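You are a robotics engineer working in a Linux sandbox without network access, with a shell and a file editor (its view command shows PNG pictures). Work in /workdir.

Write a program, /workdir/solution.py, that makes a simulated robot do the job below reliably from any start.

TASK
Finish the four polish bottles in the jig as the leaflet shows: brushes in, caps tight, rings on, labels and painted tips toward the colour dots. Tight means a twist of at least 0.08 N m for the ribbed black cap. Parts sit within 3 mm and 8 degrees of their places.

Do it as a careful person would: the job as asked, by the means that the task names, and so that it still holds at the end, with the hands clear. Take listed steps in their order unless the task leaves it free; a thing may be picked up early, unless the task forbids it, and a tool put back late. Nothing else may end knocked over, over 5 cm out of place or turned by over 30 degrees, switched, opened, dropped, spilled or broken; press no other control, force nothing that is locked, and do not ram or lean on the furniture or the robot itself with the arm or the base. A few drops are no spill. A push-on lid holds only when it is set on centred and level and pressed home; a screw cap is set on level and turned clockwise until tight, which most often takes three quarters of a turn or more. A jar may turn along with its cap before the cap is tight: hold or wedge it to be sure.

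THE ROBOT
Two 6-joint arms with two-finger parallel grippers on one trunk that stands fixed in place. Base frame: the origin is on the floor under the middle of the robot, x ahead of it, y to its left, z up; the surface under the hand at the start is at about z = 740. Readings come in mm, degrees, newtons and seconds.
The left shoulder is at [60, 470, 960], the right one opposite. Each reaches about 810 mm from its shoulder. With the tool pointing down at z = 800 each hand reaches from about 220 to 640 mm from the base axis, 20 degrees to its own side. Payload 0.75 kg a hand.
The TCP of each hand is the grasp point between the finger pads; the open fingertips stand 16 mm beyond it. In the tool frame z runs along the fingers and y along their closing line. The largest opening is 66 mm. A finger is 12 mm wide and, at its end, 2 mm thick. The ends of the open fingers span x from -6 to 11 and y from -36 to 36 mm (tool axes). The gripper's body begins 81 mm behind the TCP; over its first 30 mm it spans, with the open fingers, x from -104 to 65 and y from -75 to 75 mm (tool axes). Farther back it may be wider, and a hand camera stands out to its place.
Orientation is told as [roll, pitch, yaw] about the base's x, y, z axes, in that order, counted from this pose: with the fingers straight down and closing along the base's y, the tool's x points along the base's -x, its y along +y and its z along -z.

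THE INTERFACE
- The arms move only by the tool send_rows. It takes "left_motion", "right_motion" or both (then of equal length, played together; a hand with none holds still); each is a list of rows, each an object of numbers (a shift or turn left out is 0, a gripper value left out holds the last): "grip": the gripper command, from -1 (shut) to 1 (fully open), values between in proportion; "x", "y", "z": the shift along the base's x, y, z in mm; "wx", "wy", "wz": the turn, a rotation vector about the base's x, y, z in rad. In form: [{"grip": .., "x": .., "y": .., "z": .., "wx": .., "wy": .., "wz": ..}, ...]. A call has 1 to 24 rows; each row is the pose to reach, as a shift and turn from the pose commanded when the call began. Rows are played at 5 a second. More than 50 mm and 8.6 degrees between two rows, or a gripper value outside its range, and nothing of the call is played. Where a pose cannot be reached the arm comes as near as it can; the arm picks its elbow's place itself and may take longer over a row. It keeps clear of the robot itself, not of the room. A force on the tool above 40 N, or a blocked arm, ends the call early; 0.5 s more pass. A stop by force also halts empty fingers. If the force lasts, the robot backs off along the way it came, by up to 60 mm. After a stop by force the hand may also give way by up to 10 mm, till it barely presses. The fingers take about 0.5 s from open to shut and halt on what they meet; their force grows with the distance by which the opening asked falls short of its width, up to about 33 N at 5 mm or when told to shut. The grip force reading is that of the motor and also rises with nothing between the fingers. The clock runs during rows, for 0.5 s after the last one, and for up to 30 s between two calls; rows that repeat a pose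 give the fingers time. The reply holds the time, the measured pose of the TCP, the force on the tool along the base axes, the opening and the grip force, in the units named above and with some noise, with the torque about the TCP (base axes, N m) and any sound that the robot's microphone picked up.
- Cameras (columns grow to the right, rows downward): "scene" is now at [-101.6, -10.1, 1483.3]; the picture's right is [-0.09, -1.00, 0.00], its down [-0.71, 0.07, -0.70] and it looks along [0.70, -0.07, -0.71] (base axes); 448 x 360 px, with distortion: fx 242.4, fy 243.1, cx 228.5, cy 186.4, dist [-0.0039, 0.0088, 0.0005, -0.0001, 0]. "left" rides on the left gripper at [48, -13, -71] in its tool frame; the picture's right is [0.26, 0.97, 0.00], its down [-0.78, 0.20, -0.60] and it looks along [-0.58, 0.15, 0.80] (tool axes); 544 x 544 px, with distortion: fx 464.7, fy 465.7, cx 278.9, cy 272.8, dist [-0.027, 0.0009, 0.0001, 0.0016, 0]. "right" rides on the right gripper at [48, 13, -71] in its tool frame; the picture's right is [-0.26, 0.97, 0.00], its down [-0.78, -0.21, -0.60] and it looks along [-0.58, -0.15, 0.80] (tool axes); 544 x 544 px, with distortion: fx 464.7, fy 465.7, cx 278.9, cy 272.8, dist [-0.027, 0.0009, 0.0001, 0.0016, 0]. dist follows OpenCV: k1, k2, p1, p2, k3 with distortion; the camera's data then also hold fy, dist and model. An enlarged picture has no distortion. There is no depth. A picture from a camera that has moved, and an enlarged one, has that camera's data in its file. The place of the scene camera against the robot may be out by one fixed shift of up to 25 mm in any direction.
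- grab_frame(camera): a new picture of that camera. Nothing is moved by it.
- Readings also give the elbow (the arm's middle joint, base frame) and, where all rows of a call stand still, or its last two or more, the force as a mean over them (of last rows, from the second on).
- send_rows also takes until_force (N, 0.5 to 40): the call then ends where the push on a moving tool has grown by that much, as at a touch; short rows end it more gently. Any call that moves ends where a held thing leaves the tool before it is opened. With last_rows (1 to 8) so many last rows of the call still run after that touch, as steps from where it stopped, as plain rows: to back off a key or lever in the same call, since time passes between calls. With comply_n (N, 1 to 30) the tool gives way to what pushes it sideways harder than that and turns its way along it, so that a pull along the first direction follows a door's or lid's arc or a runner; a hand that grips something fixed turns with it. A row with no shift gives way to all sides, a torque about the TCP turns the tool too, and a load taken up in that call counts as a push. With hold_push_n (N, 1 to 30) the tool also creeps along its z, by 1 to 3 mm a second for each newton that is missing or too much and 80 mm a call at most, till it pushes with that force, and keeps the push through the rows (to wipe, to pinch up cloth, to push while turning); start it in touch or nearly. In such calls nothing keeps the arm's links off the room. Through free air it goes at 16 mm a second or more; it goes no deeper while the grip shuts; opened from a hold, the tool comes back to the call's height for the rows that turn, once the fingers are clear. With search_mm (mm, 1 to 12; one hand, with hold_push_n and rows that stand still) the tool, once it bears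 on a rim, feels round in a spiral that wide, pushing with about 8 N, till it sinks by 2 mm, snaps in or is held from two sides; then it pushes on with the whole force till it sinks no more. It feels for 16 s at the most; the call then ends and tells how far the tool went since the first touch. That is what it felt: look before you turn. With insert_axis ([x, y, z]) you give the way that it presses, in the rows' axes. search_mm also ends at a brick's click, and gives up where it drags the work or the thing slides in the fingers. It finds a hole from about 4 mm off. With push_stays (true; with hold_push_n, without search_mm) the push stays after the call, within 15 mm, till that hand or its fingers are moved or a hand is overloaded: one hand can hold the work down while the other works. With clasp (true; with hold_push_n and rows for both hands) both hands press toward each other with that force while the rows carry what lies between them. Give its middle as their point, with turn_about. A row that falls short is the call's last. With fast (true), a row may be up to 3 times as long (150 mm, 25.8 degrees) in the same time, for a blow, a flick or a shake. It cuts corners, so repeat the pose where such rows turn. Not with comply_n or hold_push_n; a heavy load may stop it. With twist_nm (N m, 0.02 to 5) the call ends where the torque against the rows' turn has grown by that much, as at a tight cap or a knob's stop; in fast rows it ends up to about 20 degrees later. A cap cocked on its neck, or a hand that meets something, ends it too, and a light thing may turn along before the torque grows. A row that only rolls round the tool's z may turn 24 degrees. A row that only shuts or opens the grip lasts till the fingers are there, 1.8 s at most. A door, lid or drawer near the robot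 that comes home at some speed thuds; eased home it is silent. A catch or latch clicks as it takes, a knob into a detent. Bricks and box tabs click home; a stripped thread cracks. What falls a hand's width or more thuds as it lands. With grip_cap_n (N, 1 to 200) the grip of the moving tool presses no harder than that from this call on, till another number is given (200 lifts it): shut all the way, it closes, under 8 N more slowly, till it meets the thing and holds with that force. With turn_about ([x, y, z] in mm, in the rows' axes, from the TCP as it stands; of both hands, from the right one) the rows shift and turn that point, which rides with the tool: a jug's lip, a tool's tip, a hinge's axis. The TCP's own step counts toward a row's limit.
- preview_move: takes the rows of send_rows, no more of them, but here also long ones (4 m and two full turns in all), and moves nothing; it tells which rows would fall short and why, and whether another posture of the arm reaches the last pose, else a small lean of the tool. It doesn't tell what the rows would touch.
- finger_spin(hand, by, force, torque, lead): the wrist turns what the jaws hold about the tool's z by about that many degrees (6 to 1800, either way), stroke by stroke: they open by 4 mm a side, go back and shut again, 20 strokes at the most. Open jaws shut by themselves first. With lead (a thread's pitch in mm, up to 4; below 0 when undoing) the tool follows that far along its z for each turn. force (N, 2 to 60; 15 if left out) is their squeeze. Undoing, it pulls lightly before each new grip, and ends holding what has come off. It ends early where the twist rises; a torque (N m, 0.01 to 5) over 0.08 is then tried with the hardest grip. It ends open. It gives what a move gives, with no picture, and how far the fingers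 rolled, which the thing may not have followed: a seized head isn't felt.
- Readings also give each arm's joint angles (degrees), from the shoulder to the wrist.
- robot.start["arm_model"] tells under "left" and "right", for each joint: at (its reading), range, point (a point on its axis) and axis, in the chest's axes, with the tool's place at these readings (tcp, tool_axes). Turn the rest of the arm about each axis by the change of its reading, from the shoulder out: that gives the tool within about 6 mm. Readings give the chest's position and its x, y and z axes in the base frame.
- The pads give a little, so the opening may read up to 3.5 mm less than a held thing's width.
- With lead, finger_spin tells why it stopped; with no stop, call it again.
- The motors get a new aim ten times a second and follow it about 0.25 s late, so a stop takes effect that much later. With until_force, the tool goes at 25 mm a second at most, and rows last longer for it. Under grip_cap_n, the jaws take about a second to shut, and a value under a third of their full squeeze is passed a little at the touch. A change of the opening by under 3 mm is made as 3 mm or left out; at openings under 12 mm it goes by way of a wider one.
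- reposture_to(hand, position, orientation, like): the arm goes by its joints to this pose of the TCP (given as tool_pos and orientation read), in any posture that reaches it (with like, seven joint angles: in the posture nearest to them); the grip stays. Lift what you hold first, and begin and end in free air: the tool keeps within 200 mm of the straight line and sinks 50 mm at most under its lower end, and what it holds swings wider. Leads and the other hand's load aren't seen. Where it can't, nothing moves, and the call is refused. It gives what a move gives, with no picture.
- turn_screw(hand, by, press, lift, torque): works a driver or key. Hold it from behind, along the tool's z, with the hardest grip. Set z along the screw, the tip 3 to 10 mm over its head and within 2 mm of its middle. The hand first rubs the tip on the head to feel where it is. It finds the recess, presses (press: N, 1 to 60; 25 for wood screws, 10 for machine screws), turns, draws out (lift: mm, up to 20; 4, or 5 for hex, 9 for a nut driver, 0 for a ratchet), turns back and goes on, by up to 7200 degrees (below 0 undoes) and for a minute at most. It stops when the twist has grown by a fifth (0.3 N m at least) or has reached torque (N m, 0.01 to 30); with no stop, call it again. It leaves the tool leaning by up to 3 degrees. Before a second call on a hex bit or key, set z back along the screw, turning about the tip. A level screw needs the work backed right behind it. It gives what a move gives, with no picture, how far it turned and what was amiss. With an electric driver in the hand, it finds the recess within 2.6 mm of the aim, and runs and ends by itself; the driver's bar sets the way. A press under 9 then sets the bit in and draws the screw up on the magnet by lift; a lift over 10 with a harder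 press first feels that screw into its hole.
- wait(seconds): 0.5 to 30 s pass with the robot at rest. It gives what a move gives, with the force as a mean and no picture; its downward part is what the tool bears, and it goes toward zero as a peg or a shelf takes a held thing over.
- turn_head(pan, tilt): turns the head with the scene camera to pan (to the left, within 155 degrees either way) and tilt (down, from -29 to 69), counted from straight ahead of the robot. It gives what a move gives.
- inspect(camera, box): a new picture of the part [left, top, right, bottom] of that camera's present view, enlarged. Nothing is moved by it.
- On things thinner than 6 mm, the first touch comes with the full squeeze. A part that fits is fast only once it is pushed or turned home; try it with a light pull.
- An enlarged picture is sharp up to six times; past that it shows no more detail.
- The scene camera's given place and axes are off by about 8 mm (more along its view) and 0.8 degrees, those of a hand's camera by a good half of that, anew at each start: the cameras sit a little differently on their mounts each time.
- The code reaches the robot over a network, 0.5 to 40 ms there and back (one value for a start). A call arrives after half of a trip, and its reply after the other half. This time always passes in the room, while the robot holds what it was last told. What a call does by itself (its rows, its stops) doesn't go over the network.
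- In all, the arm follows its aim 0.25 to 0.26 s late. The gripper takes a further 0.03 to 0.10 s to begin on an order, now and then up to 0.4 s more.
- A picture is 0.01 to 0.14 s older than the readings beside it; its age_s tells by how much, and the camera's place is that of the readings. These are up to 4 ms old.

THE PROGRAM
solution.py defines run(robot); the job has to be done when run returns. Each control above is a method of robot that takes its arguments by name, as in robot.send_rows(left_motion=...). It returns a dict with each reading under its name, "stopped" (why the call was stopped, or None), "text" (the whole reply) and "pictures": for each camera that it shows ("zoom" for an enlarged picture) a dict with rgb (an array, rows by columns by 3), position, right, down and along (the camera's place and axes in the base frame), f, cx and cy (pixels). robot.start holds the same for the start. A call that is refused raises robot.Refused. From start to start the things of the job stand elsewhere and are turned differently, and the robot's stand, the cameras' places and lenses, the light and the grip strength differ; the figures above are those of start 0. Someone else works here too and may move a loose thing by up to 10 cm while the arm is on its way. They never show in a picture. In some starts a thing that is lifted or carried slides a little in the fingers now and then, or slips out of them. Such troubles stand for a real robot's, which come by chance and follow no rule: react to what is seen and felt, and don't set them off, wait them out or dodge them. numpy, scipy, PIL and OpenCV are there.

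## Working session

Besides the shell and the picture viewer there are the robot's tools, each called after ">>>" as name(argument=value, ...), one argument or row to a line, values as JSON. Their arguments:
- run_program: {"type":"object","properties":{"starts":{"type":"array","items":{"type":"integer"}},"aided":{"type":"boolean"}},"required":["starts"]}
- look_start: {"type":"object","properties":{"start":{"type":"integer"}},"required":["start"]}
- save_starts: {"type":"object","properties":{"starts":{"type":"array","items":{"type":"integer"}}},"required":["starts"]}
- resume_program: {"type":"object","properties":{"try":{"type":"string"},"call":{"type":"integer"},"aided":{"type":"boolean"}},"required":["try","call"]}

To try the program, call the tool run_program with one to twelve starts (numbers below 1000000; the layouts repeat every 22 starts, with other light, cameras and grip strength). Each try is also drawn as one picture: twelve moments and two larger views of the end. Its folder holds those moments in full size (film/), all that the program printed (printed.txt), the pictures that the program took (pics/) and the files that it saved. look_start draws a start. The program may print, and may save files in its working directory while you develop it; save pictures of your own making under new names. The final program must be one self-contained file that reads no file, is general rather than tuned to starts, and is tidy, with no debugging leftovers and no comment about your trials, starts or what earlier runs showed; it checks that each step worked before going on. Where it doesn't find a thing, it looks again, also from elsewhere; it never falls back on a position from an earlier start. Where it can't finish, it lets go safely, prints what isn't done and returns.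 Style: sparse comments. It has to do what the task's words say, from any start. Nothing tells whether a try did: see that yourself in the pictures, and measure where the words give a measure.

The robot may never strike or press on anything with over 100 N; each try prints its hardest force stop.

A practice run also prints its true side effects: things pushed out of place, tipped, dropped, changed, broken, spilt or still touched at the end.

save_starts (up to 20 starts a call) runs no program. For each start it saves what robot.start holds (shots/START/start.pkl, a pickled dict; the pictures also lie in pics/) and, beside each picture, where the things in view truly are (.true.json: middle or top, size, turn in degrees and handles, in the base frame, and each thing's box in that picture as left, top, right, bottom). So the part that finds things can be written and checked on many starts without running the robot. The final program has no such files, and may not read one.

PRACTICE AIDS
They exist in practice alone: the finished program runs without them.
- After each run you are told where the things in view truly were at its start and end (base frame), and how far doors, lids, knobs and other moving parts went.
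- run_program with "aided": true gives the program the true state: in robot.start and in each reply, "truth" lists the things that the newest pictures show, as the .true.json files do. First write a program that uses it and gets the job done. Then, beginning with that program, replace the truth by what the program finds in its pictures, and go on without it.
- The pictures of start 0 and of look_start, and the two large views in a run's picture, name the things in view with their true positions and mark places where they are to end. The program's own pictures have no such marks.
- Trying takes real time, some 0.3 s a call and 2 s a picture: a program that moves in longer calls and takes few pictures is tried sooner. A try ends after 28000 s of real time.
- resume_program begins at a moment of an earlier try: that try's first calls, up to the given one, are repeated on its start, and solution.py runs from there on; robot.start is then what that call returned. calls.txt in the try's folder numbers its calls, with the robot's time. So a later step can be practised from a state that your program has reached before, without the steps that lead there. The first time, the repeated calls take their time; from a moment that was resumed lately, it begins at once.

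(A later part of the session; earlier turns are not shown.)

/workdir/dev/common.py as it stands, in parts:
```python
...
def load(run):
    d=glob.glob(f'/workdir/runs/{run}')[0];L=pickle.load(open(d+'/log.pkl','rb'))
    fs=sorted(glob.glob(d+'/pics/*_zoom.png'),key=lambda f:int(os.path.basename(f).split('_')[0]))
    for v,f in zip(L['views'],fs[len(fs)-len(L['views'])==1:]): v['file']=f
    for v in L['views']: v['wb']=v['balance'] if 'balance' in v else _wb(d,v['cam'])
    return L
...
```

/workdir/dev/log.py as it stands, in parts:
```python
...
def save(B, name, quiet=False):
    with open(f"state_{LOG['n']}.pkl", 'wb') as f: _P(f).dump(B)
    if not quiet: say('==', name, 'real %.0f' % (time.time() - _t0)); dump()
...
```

View /workdir/m1.png

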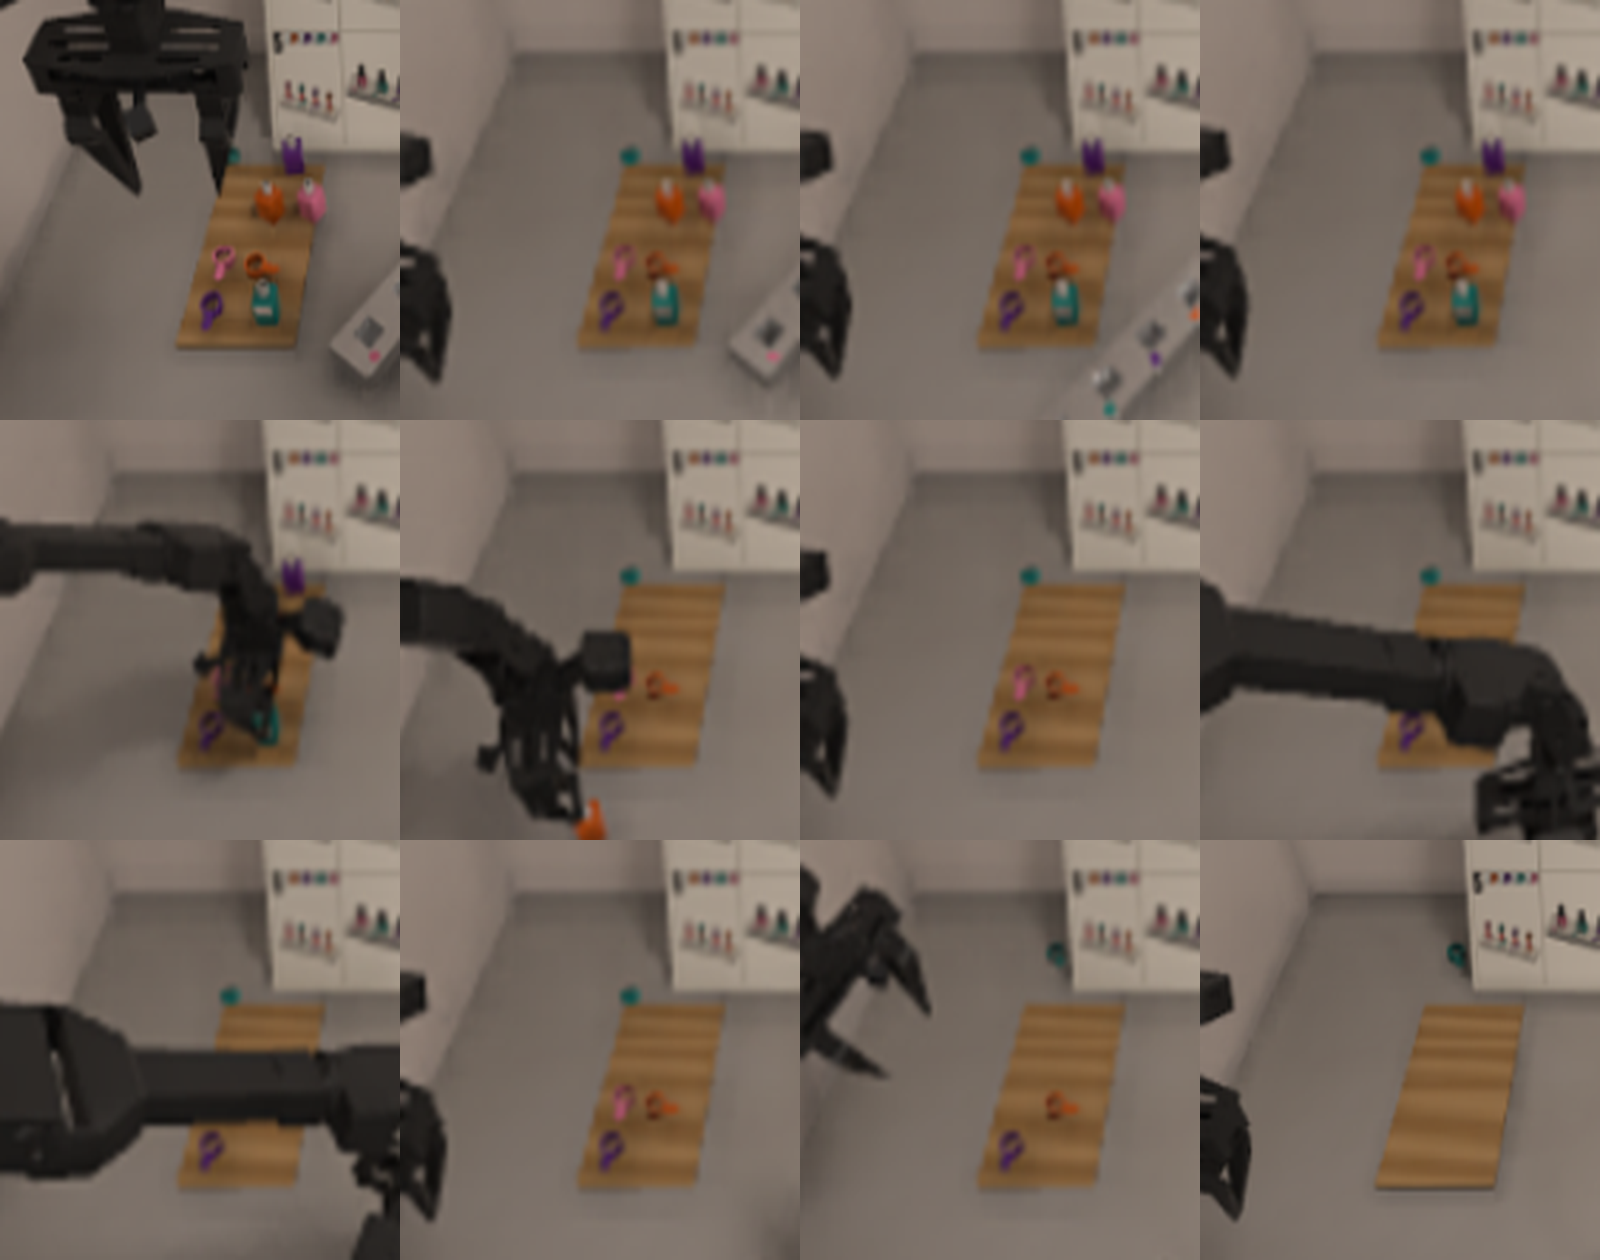

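```bash
cd /workdir && awk '$2>1600 && $2<1900' runs/049_start2002/calls.txt | awk '{printf "%s:%s:%s  ", $1,$2,$4}' | fold -w 200; echo; ls runs/049_start2002/pics/*.png | sed 's/.*\///' | sort -n | tr '\n' ' '
```

```text
1057:1600.9:send_rows  1058:1601.9:send_rows  1059:1602.8:send_rows  1060:1603.7:send_rows  1061:1604.6:send_rows  1062:1605.5:send_rows  1063:1606.5:send_rows  1064:1607.4:send_rows  1065:1608.3:send
_rows  1066:1609.2:send_rows  1067:1610.2:send_rows  1068:1611.1:send_rows  1069:1612.4:send_rows  1070:1617.7:send_rows  1071:1621.1:send_rows  1072:1621.8:send_rows  1073:1623.3:send_rows  1074:1624
.2:send_rows  1075:1625.2:send_rows  1076:1626.2:send_rows  1077:1627.2:send_rows  1078:1628.1:send_rows  1079:1629.0:send_rows  1080:1630.0:send_rows  1081:1631.0:send_rows  1082:1631.9:send_rows  10
83:1632.8:send_rows  1084:1633.7:send_rows  1085:1634.6:send_rows  1086:1635.6:send_rows  1087:1636.5:send_rows  1088:1637.4:send_rows  1089:1638.3:send_rows  1090:1639.2:send_rows  1091:1640.2:send_r
ows  1092:1641.2:send_rows  1093:1642.9:send_rows  1094:1648.3:send_rows  1095:1651.7:send_rows  1096:1652.4:send_rows  1097:1653.9:send_rows  1098:1654.8:send_rows  1099:1655.7:send_rows  1100:1656.7
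:send_rows  1101:1657.6:send_rows  1102:1658.5:send_rows  1103:1659.4:send_rows  1104:1660.3:send_rows  1105:1661.3:send_rows  1106:1662.2:send_rows  1107:1663.1:send_rows  1108:1664.1:send_rows  1109
:1665.0:send_rows  1110:1666.0:send_rows  1111:1666.7:send_rows  1112:1667.5:send_rows  1113:1668.2:send_rows  1114:1669.1:send_rows  1115:1670.1:send_rows  1116:1671.4:send_rows  1117:1673.7:send_row
s  1118:1674.9:send_rows  1119:1676.8:send_rows  1120:1676.8:inspect  1121:1681.3:send_rows  1122:1684.2:send_rows  1123:1684.2:inspect  1124:1690.0:send_rows  1125:1691.7:send_rows  1126:1691.7:inspe
ct  1127:1697.1:send_rows  1128:1697.1:inspect  1129:1698.3:send_rows  1130:1699.4:send_rows  1131:1701.2:send_rows  1132:1702.9:send_rows  1133:1704.6:send_rows  1134:1706.1:send_rows  1135:1707.8:se
nd_rows  1136:1711.6:send_rows  1137:1711.7:inspect  1138:1714.9:send_rows  1139:1716.6:send_rows  1140:1718.3:send_rows  1141:1719.3:send_rows  1142:1720.5:send_rows  1143:1721.6:send_rows  1144:1722
.6:send_rows  1145:1723.7:send_rows  1146:1724.8:send_rows  1147:1725.8:send_rows  1148:1726.5:send_rows  1149:1727.2:send_rows  1150:1727.9:send_rows  1151:1728.7:send_rows  1152:1730.0:send_rows  11
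53:1732.1:send_rows  1154:1733.7:send_rows  1155:1736.0:send_rows  1156:1736.0:inspect  1157:1740.6:send_rows  1158:1740.6:inspect  1159:1746.3:send_rows  1160:1747.4:send_rows  1161:1747.5:inspect  1
162:1753.8:send_rows  1163:1757.5:send_rows  1164:1757.6:inspect  1165:1760.0:send_rows  1166:1764.3:send_rows  1167:1764.3:inspect  1168:1764.4:inspect  1169:1769.1:send_rows  1170:1769.1:inspect  11
71:1774.7:send_rows  1172:1777.7:send_rows  1173:1777.7:inspect  1174:1783.6:send_rows  1175:1786.9:send_rows  1176:1787.0:inspect  1177:1787.0:inspect  1178:1789.7:send_rows  1179:1789.7:inspect  118
0:1793.9:send_rows  1181:1793.9:inspect  1182:1799.1:send_rows  1183:1799.1:inspect  1184:1800.3:send_rows  1185:1801.2:send_rows  1186:1803.0:send_rows  1187:1804.7:send_rows  1188:1806.2:send_rows  
1189:1807.9:send_rows  1190:1811.7:send_rows  1191:1811.7:inspect  1192:1814.2:send_rows  1193:1815.9:send_rows  1194:1817.7:send_rows  1195:1818.6:send_rows  1196:1819.7:send_rows  1197:1820.4:send_r
ows  1198:1821.5:send_rows  1199:1822.7:send_rows  1200:1823.8:send_rows  1201:1824.9:send_rows  1202:1826.0:send_rows  1203:1826.9:send_rows  1204:1828.0:send_rows  1205:1829.2:send_rows  1206:1830.3
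:send_rows  1207:1831.4:send_rows  1208:1832.5:send_rows  1209:1833.5:send_rows  1210:1834.6:send_rows  1211:1835.7:send_rows  1212:1836.8:send_rows  1213:1837.9:send_rows  1214:1839.0:send_rows  1215
:1840.2:send_rows  1216:1841.3:send_rows  1217:1842.4:send_rows  1218:1843.5:send_rows  1219:1844.5:send_rows  1220:1845.2:send_rows  1221:1845.9:send_rows  1222:1846.6:send_rows  1223:1847.3:send_row
s  1224:1848.7:send_rows  1225:1850.8:send_rows  1226:1855.2:send_rows  1227:1859.7:send_rows  1228:1859.7:inspect  1229:1862.2:send_rows  1230:1866.3:send_rows  1231:1869.2:send_rows  1232:1869.2:ins
pect  1233:1875.0:send_rows  1234:1876.5:send_rows  1235:1876.5:inspect  1236:1880.5:send_rows  1237:1880.5:inspect  1238:1881.8:send_rows  1239:1882.9:send_rows  1240:1884.6:send_rows  1241:1886.3:se
nd_rows  1242:1887.0:send_rows  1243:1887.8:send_rows  1244:1889.3:send_rows  1245:1891.0:send_rows  1246:1894.4:send_rows  1247:1894.4:inspect  1248:1896.7:send_rows  1249:1898.4:send_rows  
000_left.png 000_right.png 000_scene.png 004_zoom.png 005_zoom.png 009_zoom.png 011_zoom.png 014_zoom.png 018_zoom.png 025_zoom.png 027_zoom.png 031_zoom.png 037_zoom.png 041_zoom.png 042_zoom.png 043_zoom.png 044_zoom.png 045_zoom.png 046_zoom.png 047_zoom.png 049_zoom.png 050_zoom.png 051_zoom.png 052_zoom.png 053_zoom.png 054_zoom.png 057_zoom.png 061_zoom.png 079_zoom.png 080_zoom.png 082_zoom.png 103_zoom.png 104_zoom.png 108_zoom.png 111_zoom.png 114_zoom.png 117_zoom.png 119_zoom.png 123_zoom.png 128_zoom.png 132_zoom.png 134_zoom.png 137_zoom.png 143_zoom.png 154_zoom.png 174_zoom.png 176_zoom.png 179_zoom.png 182_zoom.png 192_zoom.png 210_zoom.png 212_zoom.png 216_zoom.png 219_zoom.png 223_zoom.png 232_zoom.png 244_zoom.png 253_zoom.png 273_zoom.png 277_zoom.png 279_zoom.png 282_zoom.png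 290_zoom.png 303_zoom.png 313_zoom.png 328_zoom.png 331_zoom.png 333_zoom.png 335_zoom.png 345_zoom.png 368_zoom.png 373_zoom.png 375_zoom.png 377_zoom.png 385_zoom.png 404_zoom.png 408_zoom.png 411_zoom.png 413_zoom.png 424_zoom.png 445_zoom.png 447_zoom.png 449_zoom.png 451_zoom.png 453_zoom.png 462_zoom.png 482_zoom.png 484_zoom.png 486_zoom.png 490_zoom.png 499_zoom.png 509_zoom.png 519_zoom.png 555_zoom.png 673_zoom.png 677_zoom.png 680_zoom.png 682_zoom.png 690_zoom.png 703_zoom.png 712_zoom.png 739_zoom.png 855_zoom.png 859_zoom.png 861_zoom.png 863_zoom.png 874_zoom.png 895_zoom.png 1011_zoom.png 1013_zoom.png 1014_zoom.png 1015_zoom.png 1016_zoom.png 1017_zoom.png 1019_zoom.png 1021_zoom.png 1024_zoom.png 1031_zoom.png 1066_zoom.png 1183_zoom.png 1186_zoom.png 1190_zoom.png 1192_zoom.png 1201_zoom.png 1220_zoom.png 1222_zoom.png 1225_zoom.png 1228_zoom.png 1231_zoom.png 1232_zoom.png 1234_zoom.png 1237_zoom.png 1241_zoom.png 1242_zoom.png 1244_zoom.png 1246_zoom.png 1248_zoom.png 1256_zoom.png 1293_zoom.png 1297_zoom.png 1300_zoom.png 1303_zoom.png 1313_zoom.png 1336_zoom.png 1338_zoom.png 1339_zoom.png 1340_zoom.png 1341_zoom.png 1342_zoom.png 1343_zoom.png 1344_zoom.png 1345_zoom.png 1346_zoom.png 1347_zoom.png 1348_zoom.png 1349_zoom.png 1350_zoom.png 1351_zoom.png 1354_zoom.png 1356_zoom.png 1358_zoom.png 1361_zoom.png 1362_zoom.png 1364_zoom.png 1379_zoom.png 1382_zoom.png 1385_zoom.png 1388_zoom.png 1389_zoom.png 1391_zoom.png 1393_zoom.png 1395_zoom.png 1396_zoom.png 1398_zoom.png 1401_zoom.png 1404_zoom.png 1405_zoom.png 1407_zoom.png 1409_zoom.png 1412_zoom.png 1413_zoom.png 1415_zoom.png 1417_zoom.png 1421_zoom.png 1422_zoom.png 1424_zoom.png 1426_zoom.png 1429_zoom.png 1430_zoom.png 1432_zoom.png 1435_zoom.png 1438_zoom.png 1439_zoom.png 1441_zoom.png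 1444_zoom.png 1447_zoom.png 1448_zoom.png 1450_zoom.png 1452_zoom.png 1454_zoom.png 1455_zoom.png 
```

```bash
cd /workdir && python3 - <<'E'
from PIL import Image, ImageDraw
import glob, json, os
fs=sorted(glob.glob('runs/049_start2002/pics/*_zoom.png'), key=lambda f:int(os.path.basename(f).split('_')[0]))
fs=[f for f in fs if 1011<=int(os.path.basename(f).split('_')[0])<=1256]
out=Image.new('RGB',(6*300,5*300))
d=ImageDraw.Draw(out)
for i,f in enumerate(fs[:30]):
    im=Image.open(f); j=json.load(open(f[:-4]+'.json'))
    out.paste(im.resize((300,300)),((i%6)*300,(i//6)*300))
    d.text(((i%6)*300+3,(i//6)*300+3), os.path.basename(f)[:4]+' '+str([round(x) for x in j['position']]), fill='yellow')
    print(os.path.basename(f), {k:v for k,v in j.items() if k in ('position','t','time','age_s')})
out.save('m1.png')
E
```

```text
1011_zoom.png {'position': [235.6, -64.6, 942.8], 'age_s': 0.023}
1013_zoom.png {'position': [-105.0, -1.7, 1477.7], 'age_s': 0.049}
1014_zoom.png {'position': [-105.0, -1.7, 1477.7], 'age_s': 0.045}
1015_zoom.png {'position': [-105.0, -1.7, 1477.7], 'age_s': 0.052}
1016_zoom.png {'position': [-105.0, -1.7, 1477.7], 'age_s': 0.035}
1017_zoom.png {'position': [-105.0, -1.7, 1477.7], 'age_s': 0.052}
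1019_zoom.png {'position': [289.1, -322.1, 919.3], 'age_s': 0.038}
1021_zoom.png {'position': [473.6, -414.9, 923.2], 'age_s': 0.034}
1024_zoom.png {'position': [512.1, -257.3, 863.2], 'age_s': 0.02}
1031_zoom.png {'position': [320.1, -99.7, 930.2], 'age_s': 0.023}
1066_zoom.png {'position': [319.5, -116.8, 944.8], 'age_s': 0.041}
1183_zoom.png {'position': [279.0, -14.3, 944.9], 'age_s': 0.047}
1186_zoom.png {'position': [397.2, 336.5, 915.0], 'age_s': 0.031}
1190_zoom.png {'position': [556.8, 501.5, 921.2], 'age_s': 0.032}
1192_zoom.png {'position': [511.6, 336.3, 883.0], 'age_s': 0.029}
1201_zoom.png {'position': [258.2, 26.5, 962.5], 'age_s': 0.045}
1220_zoom.png {'position': [276.8, 105.5, 966.7], 'age_s': 0.051}
1222_zoom.png {'position': [580.7, 317.0, 913.9], 'age_s': 0.031}
1225_zoom.png {'position': [708.4, 512.8, 932.8], 'age_s': 0.027}
1228_zoom.png {'position': [627.4, 376.8, 849.2], 'age_s': 0.05}
1231_zoom.png {'position': [-105.0, -1.7, 1477.7], 'age_s': 0.046}
1232_zoom.png {'position': [-105.0, -1.7, 1477.7], 'age_s': 0.053}
1234_zoom.png {'position': [572.9, 357.5, 917.3], 'age_s': 0.022}
1237_zoom.png {'position': [708.0, 514.3, 932.0], 'age_s': 0.033}
1241_zoom.png {'position': [-105.0, -1.7, 1477.7], 'age_s': 0.045}
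1242_zoom.png {'position': [-105.0, -1.7, 1477.7], 'age_s': 0.028}
1244_zoom.png {'position': [347.5, 415.2, 916.0], 'age_s': 0.036}
1246_zoom.png {'position': [556.1, 491.3, 921.2], 'age_s': 0.027}
1248_zoom.png {'position': [445.1, 337.8, 882.1], 'age_s': 0.051}
1256_zoom.png {'position': [269.3, -9.2, 961.4], 'age_s': 0.023}
```

View /workdir/m1.png

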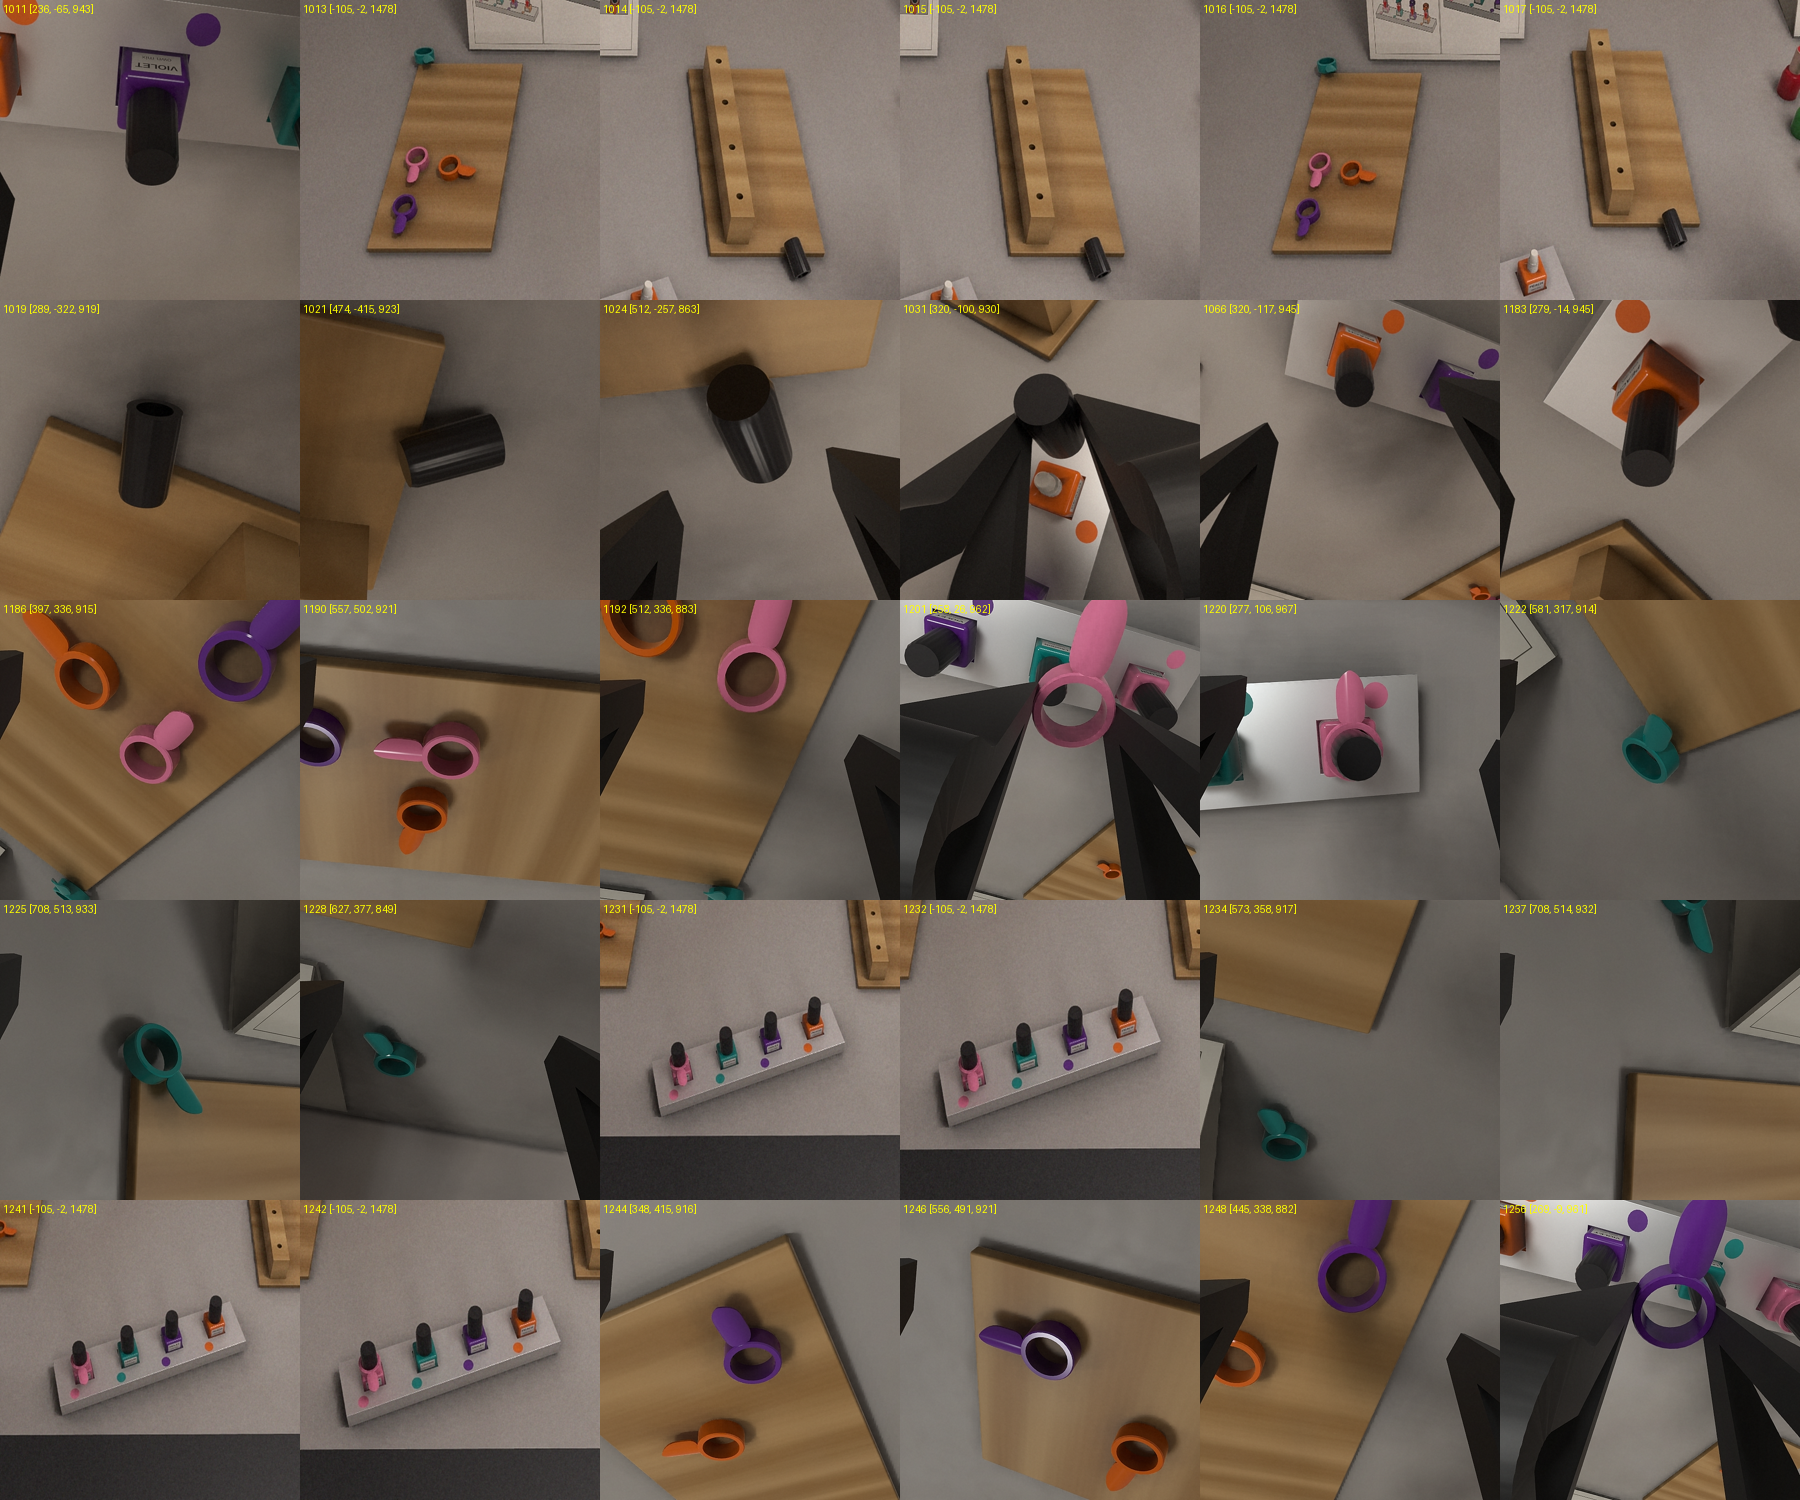

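```bash
cd /workdir && wc -l src/* && cat src/00_base.py && cat src/40_space.py
```

```text
   175 src/00_base.py
   187 src/10_shapes.py
   240 src/20_vision.py
   262 src/25_find.py
   293 src/30_arm.py
    92 src/40_space.py
   240 src/45_grasps.py
   350 src/50_bench.py
   571 src/60_job.py
  2410 total
"""Finish four polish bottles in the jig: bottles, brushes, caps, rings.

Lengths are in mm, angles in degrees, poses are 4 x 4 matrices in the base frame.
"""
import functools
import itertools
import os

for _name in ("OMP_NUM_THREADS", "OPENBLAS_NUM_THREADS"):
    os.environ.setdefault(_name, "1")

import cv2
import numpy as np
from scipy.linalg import block_diag
from scipy.spatial import ConvexHull
from scipy.spatial.transform import Rotation

cv2.setNumThreads(1)

TABLE = 740.0
COLOURS = ("pink", "teal", "purple", "orange")
X, Y, Z = np.eye(3)


class Trouble(Exception):
    """A step did not work and has to be planned again."""


# ---------------------------------------------------------------- geometry

def norm(v):
    return np.linalg.norm(v, axis=-1)


def unit(v):
    return v / np.maximum(norm(v), 1e-9)[..., None]


def turn(vec):
    return cv2.Rodrigues(np.radians(np.asarray(vec, float)))[0]


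def turn_of(R):
    return np.degrees(Rotation.from_matrix(R).as_rotvec())


def angle(a, b):
    return np.degrees(np.arccos(np.clip(np.sum(unit(a) * unit(b), -1), -1, 1)))


def heading(v):
    return np.degrees(np.arctan2(v[..., 1], v[..., 0]))


def wrap(a, period=360):
    return (a + period / 2) % period - period / 2


def pose(p=(0, 0, 0), R=None):
    T = np.eye(4)
    T[:3, 3] = p
    if R is not None:
        T[:3, :3] = R
    return T


def flat(x, y, z, yaw):
    return pose((x, y, z), turn(Z * yaw))


def inv(T):
    return pose(-T[:3, :3].T @ T[:3, 3], T[:3, :3].T)


def apply(T, points):
    return np.asarray(points, float) @ T[:3, :3].T + T[:3, 3]


def shifted(T, d):
    T = T.copy()
    T[..., :3, 3] += d
    return T


def moved(T, step, about=None):
    """T after a shift step[:3] and a turn step[3:] about a point."""
    about = T[:3, 3] if about is None else about
    R = turn(step[3:])
    return pose(R @ (T[:3, 3] - about) + about + step[:3], R @ T[:3, :3])


def gap(A, B, about=None):
    """The step that takes B to A."""
    about = B[:3, 3] if about is None else about
    D = A @ inv(B)
    return np.r_[apply(D, about) - about, turn_of(D[:3, :3])]


def screws(axes, through, about):
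    """Motion of a point for one degree about each axis, as columns."""
    axes = np.asarray(axes, float)
    return np.hstack([np.radians(np.cross(axes, about - np.asarray(through))), axes]).T


def slides(axes):
    axes = np.asarray(axes, float)
    return np.hstack([axes, 0 * axes]).T


def frame_with_z(z, x_hint=X):
    z = unit(np.asarray(z, float))
    x = x_hint - z * (x_hint @ z)
    x = unit(x if norm(x) > 1e-3 else np.cross(Y, z))
    return np.stack([x, np.cross(z, x), z], 1)


def grid(*axes):
    return np.stack(np.meshgrid(*axes, indexing="ij"), -1).reshape(-1, len(axes)).astype(float)


def spread(*sigmas):
    return np.diag(np.square(np.array(sigmas, float)))


# -------------------------------------------------------------- kinematics

DOWN = np.diag([-1.0, 1.0, -1.0])
UPPER_ARM = np.array([59.55, 0.0, 300.0])
FOREARM, HAND = 300.0, 199.7
JOINT_LOW = np.array([-170, -35, 24, -100, 14, -166.0])
JOINT_HIGH = np.array([170, 67, 170, 100, 119, 166.0])


def chain(q):
    """Tool pose, joint places and joint axes, counted from the shoulder."""
    R1 = turn(Z * q[0])
    R2 = R1 @ turn(Y * q[1])
    R3 = R2 @ turn(Y * q[2])
    R4 = R3 @ turn(Z * q[3])
    R5 = R4 @ turn(Y * q[4])
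    R6 = R5 @ turn(Z * q[5])
    elbow = R2 @ UPPER_ARM
    wrist = elbow + FOREARM * R3[:, 2]
    places = np.array([0 * Z, 0 * Z, elbow, wrist, wrist, wrist])
    axes = np.array([Z, R1[:, 1], R1[:, 1], R3[:, 2], R4[:, 1], R5[:, 2]])
    return pose(wrist + HAND * R6[:, 2], R6), places, axes


def joints_for(T):
    """Joint angles for one or many tool poses; NaN where out of reach."""
    R = T[..., :3, :3]
    w = T[..., :3, 3] - HAND * R[..., 2]
    a = norm(UPPER_ARM)
    c = (norm(w) ** 2 - a * a - FOREARM ** 2) / (2 * a * FOREARM)
    bend = np.arccos(np.where(np.abs(c) <= 1, c, np.nan))
    crank = np.arctan2(UPPER_ARM[0], UPPER_ARM[2])
    q0 = np.arctan2(w[..., 1], w[..., 0])
    q1 = (np.arctan2(norm(w[..., :2]), w[..., 2]) - crank
          - np.arctan2(FOREARM * np.sin(bend), a + FOREARM * np.cos(bend)))
    q2 = bend + crank
    c0, s0, c1, s1 = np.cos(q0), np.sin(q0), np.cos(q1 + q2), np.sin(q1 + q2)
    M = np.stack([np.stack([c0 * c1, s0 * c1, -s1], -1), np.stack([-s0, c0, 0 * c0], -1),
                  np.stack([c0 * s1, s0 * s1, c1], -1)], -2) @ R
    return np.degrees(np.stack([q0, q1, q2, np.arctan2(M[..., 1, 2], M[..., 0, 2]),
                                np.arccos(np.clip(M[..., 2, 2], -1, 1)),
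                                np.arctan2(M[..., 2, 1], -M[..., 2, 0])], -1))


def within_limits(q):
    return np.all((q >= JOINT_LOW) & (q <= JOINT_HIGH), -1)


def aim(azimuth, tilt=0.0, roll=0.0):
    """Tool axes that lean from straight down toward an azimuth."""
    return turn(Z * azimuth) @ turn(-Y * tilt) @ DOWN @ turn(Z * roll)


# ---------------------------------------------------------------- free space

def fixture(*spans):
    return Body(Shape("fixture", [Solid(block(*spans))]), np.eye(4))


STAND = fixture((-200, 188), (-700, 700), (700, 838))
CLUTTER = fixture((200, 800), (-500, 520), (700, 802))


def distances(points, bodies, far=30.0, floor=TABLE):
    """How far each point is from the table and the bodies, counted up to a limit."""
    cloud = points.reshape(-1, 3)
    d = np.minimum(cloud[:, 2] - floor, far)
    x, y, z = np.ascontiguousarray(cloud.T)
    for body in bodies:
        for solid in body.shape.solids:
            corners = apply(body.T, solid.points)
            low, high = corners.min(0) - far, corners.max(0) + far
            near = np.flatnonzero((z < high[2]) & (x > low[0]) & (x < high[0]) & (y > low[1]) & (y < high[1]))
            if len(near):
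                d[near] = np.minimum(d[near], solid.distance(apply(inv(body.T), cloud[near])))
    return d.reshape(points.shape[:-1])


def carried(poses, points):
    return points @ np.swapaxes(poses[..., :3, :3], -1, -2) + poses[..., None, :3, 3]


def room(poses, points, bodies, far=30.0):
    """For each tool pose, the least distance of the points that ride on it."""
    return np.concatenate([distances(carried(poses[i:i + 200], points), bodies, far).min(-1)
                           for i in range(0, len(poses), 200)] + [[]])


def poses_from(places, axes):
    T = np.zeros(np.broadcast_shapes(places.shape[:-1], axes.shape[:-2]) + (4, 4))
    T[..., :3, :3], T[..., :3, 3], T[..., 3, 3] = axes, places, 1
    return T


def raised(arm, q, height, bend=0.0):
    """Joint angles with the tool that much higher, drawn in as far as the reach and the elbow's least bend ask."""
    T = arm.tool(q)
    inward = -unit((T[:3, 3] - HAND * T[:3, 2] - arm.shoulder) * (1, 1, 0))
    for pull in (0, 4, 10, 20, 40):
        up = arm.joints(shifted(T, Z * height + inward * pull))
        if within_limits(up) and up[2] > min(bend, q[2] - 1):
            return up
    return q - np.degrees(height / 550) * np.eye(6)[1]


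def route(arm, goal, points, groups, margin=22.0):
    """Corners of a low path to the joint angles that keeps clear of each group of bodies."""
    def rooms(poses):
        return np.array([room(poses, points, bodies) for bodies in groups])

    start, end = rooms(np.array([arm.tool(), arm.tool(goal)])).T[..., None] - 2
    heights = sorted(itertools.product((0, 25, 55, 90, 140), repeat=2), key=lambda h: max(h) + sum(h))
    best = (-np.inf, None)
    for first, second in heights:
        corners = np.array([arm.q, raised(arm, arm.q, first, 31), raised(arm, goal, second, 31), goal])
        legs = [np.linspace(a, b, int(np.abs(b - a).max() / 2) + 2) for a, b in zip(corners, corners[1:])]
        poses = np.array([arm.tool(q) for q in np.vstack(legs)])
        run = np.r_[0, np.cumsum(norm(np.diff(carried(poses, circle(36, 16, 4)), axis=0)).max(1))]
        wanted = np.minimum(np.minimum(start + 0.25 * run, end + 0.25 * (run[-1] - run)), margin)
        upright = np.r_[np.ones(len(legs[0])), np.zeros(len(legs[1])), np.ones(len(legs[2]))] > 0
        wanted[:, upright] = np.minimum(np.minimum(start, end), 6)
        spare = np.min(rooms(poses) - wanted)
        if spare >= 0:
            return corners[1:]
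        best = max(best, (spare, corners[1:]), key=lambda option: option[0])
    if best[0] < -12:
        raise Trouble("no clear path")
    return best[1]


POSTURES = np.array([aim(azimuth, tilt, roll) for tilt in (0, 12, 24, 36, 48, 58)
                     for azimuth in range(0, 360, 20 if tilt else 360) for roll in range(-180, 180, 20)])


def viewpoints(arm, at, distance):
    """Joint angles, tool poses and camera places from which a point shows between the fingers."""
    mount = arm.mount()
    sight = mount[:3, :3] @ unit(np.array([0, -0.12, 1]))
    eyes = at - distance * POSTURES @ sight
    poses = poses_from(eyes - POSTURES @ mount[:3, 3], POSTURES)
    q = arm.joints(poses)
    keep = within_limits(q) & (np.abs(q[:, 3]) < 70) & (eyes[:, 2] > at[2] + 0.35 * distance)
    return q[keep], poses[keep], eyes[keep]
```

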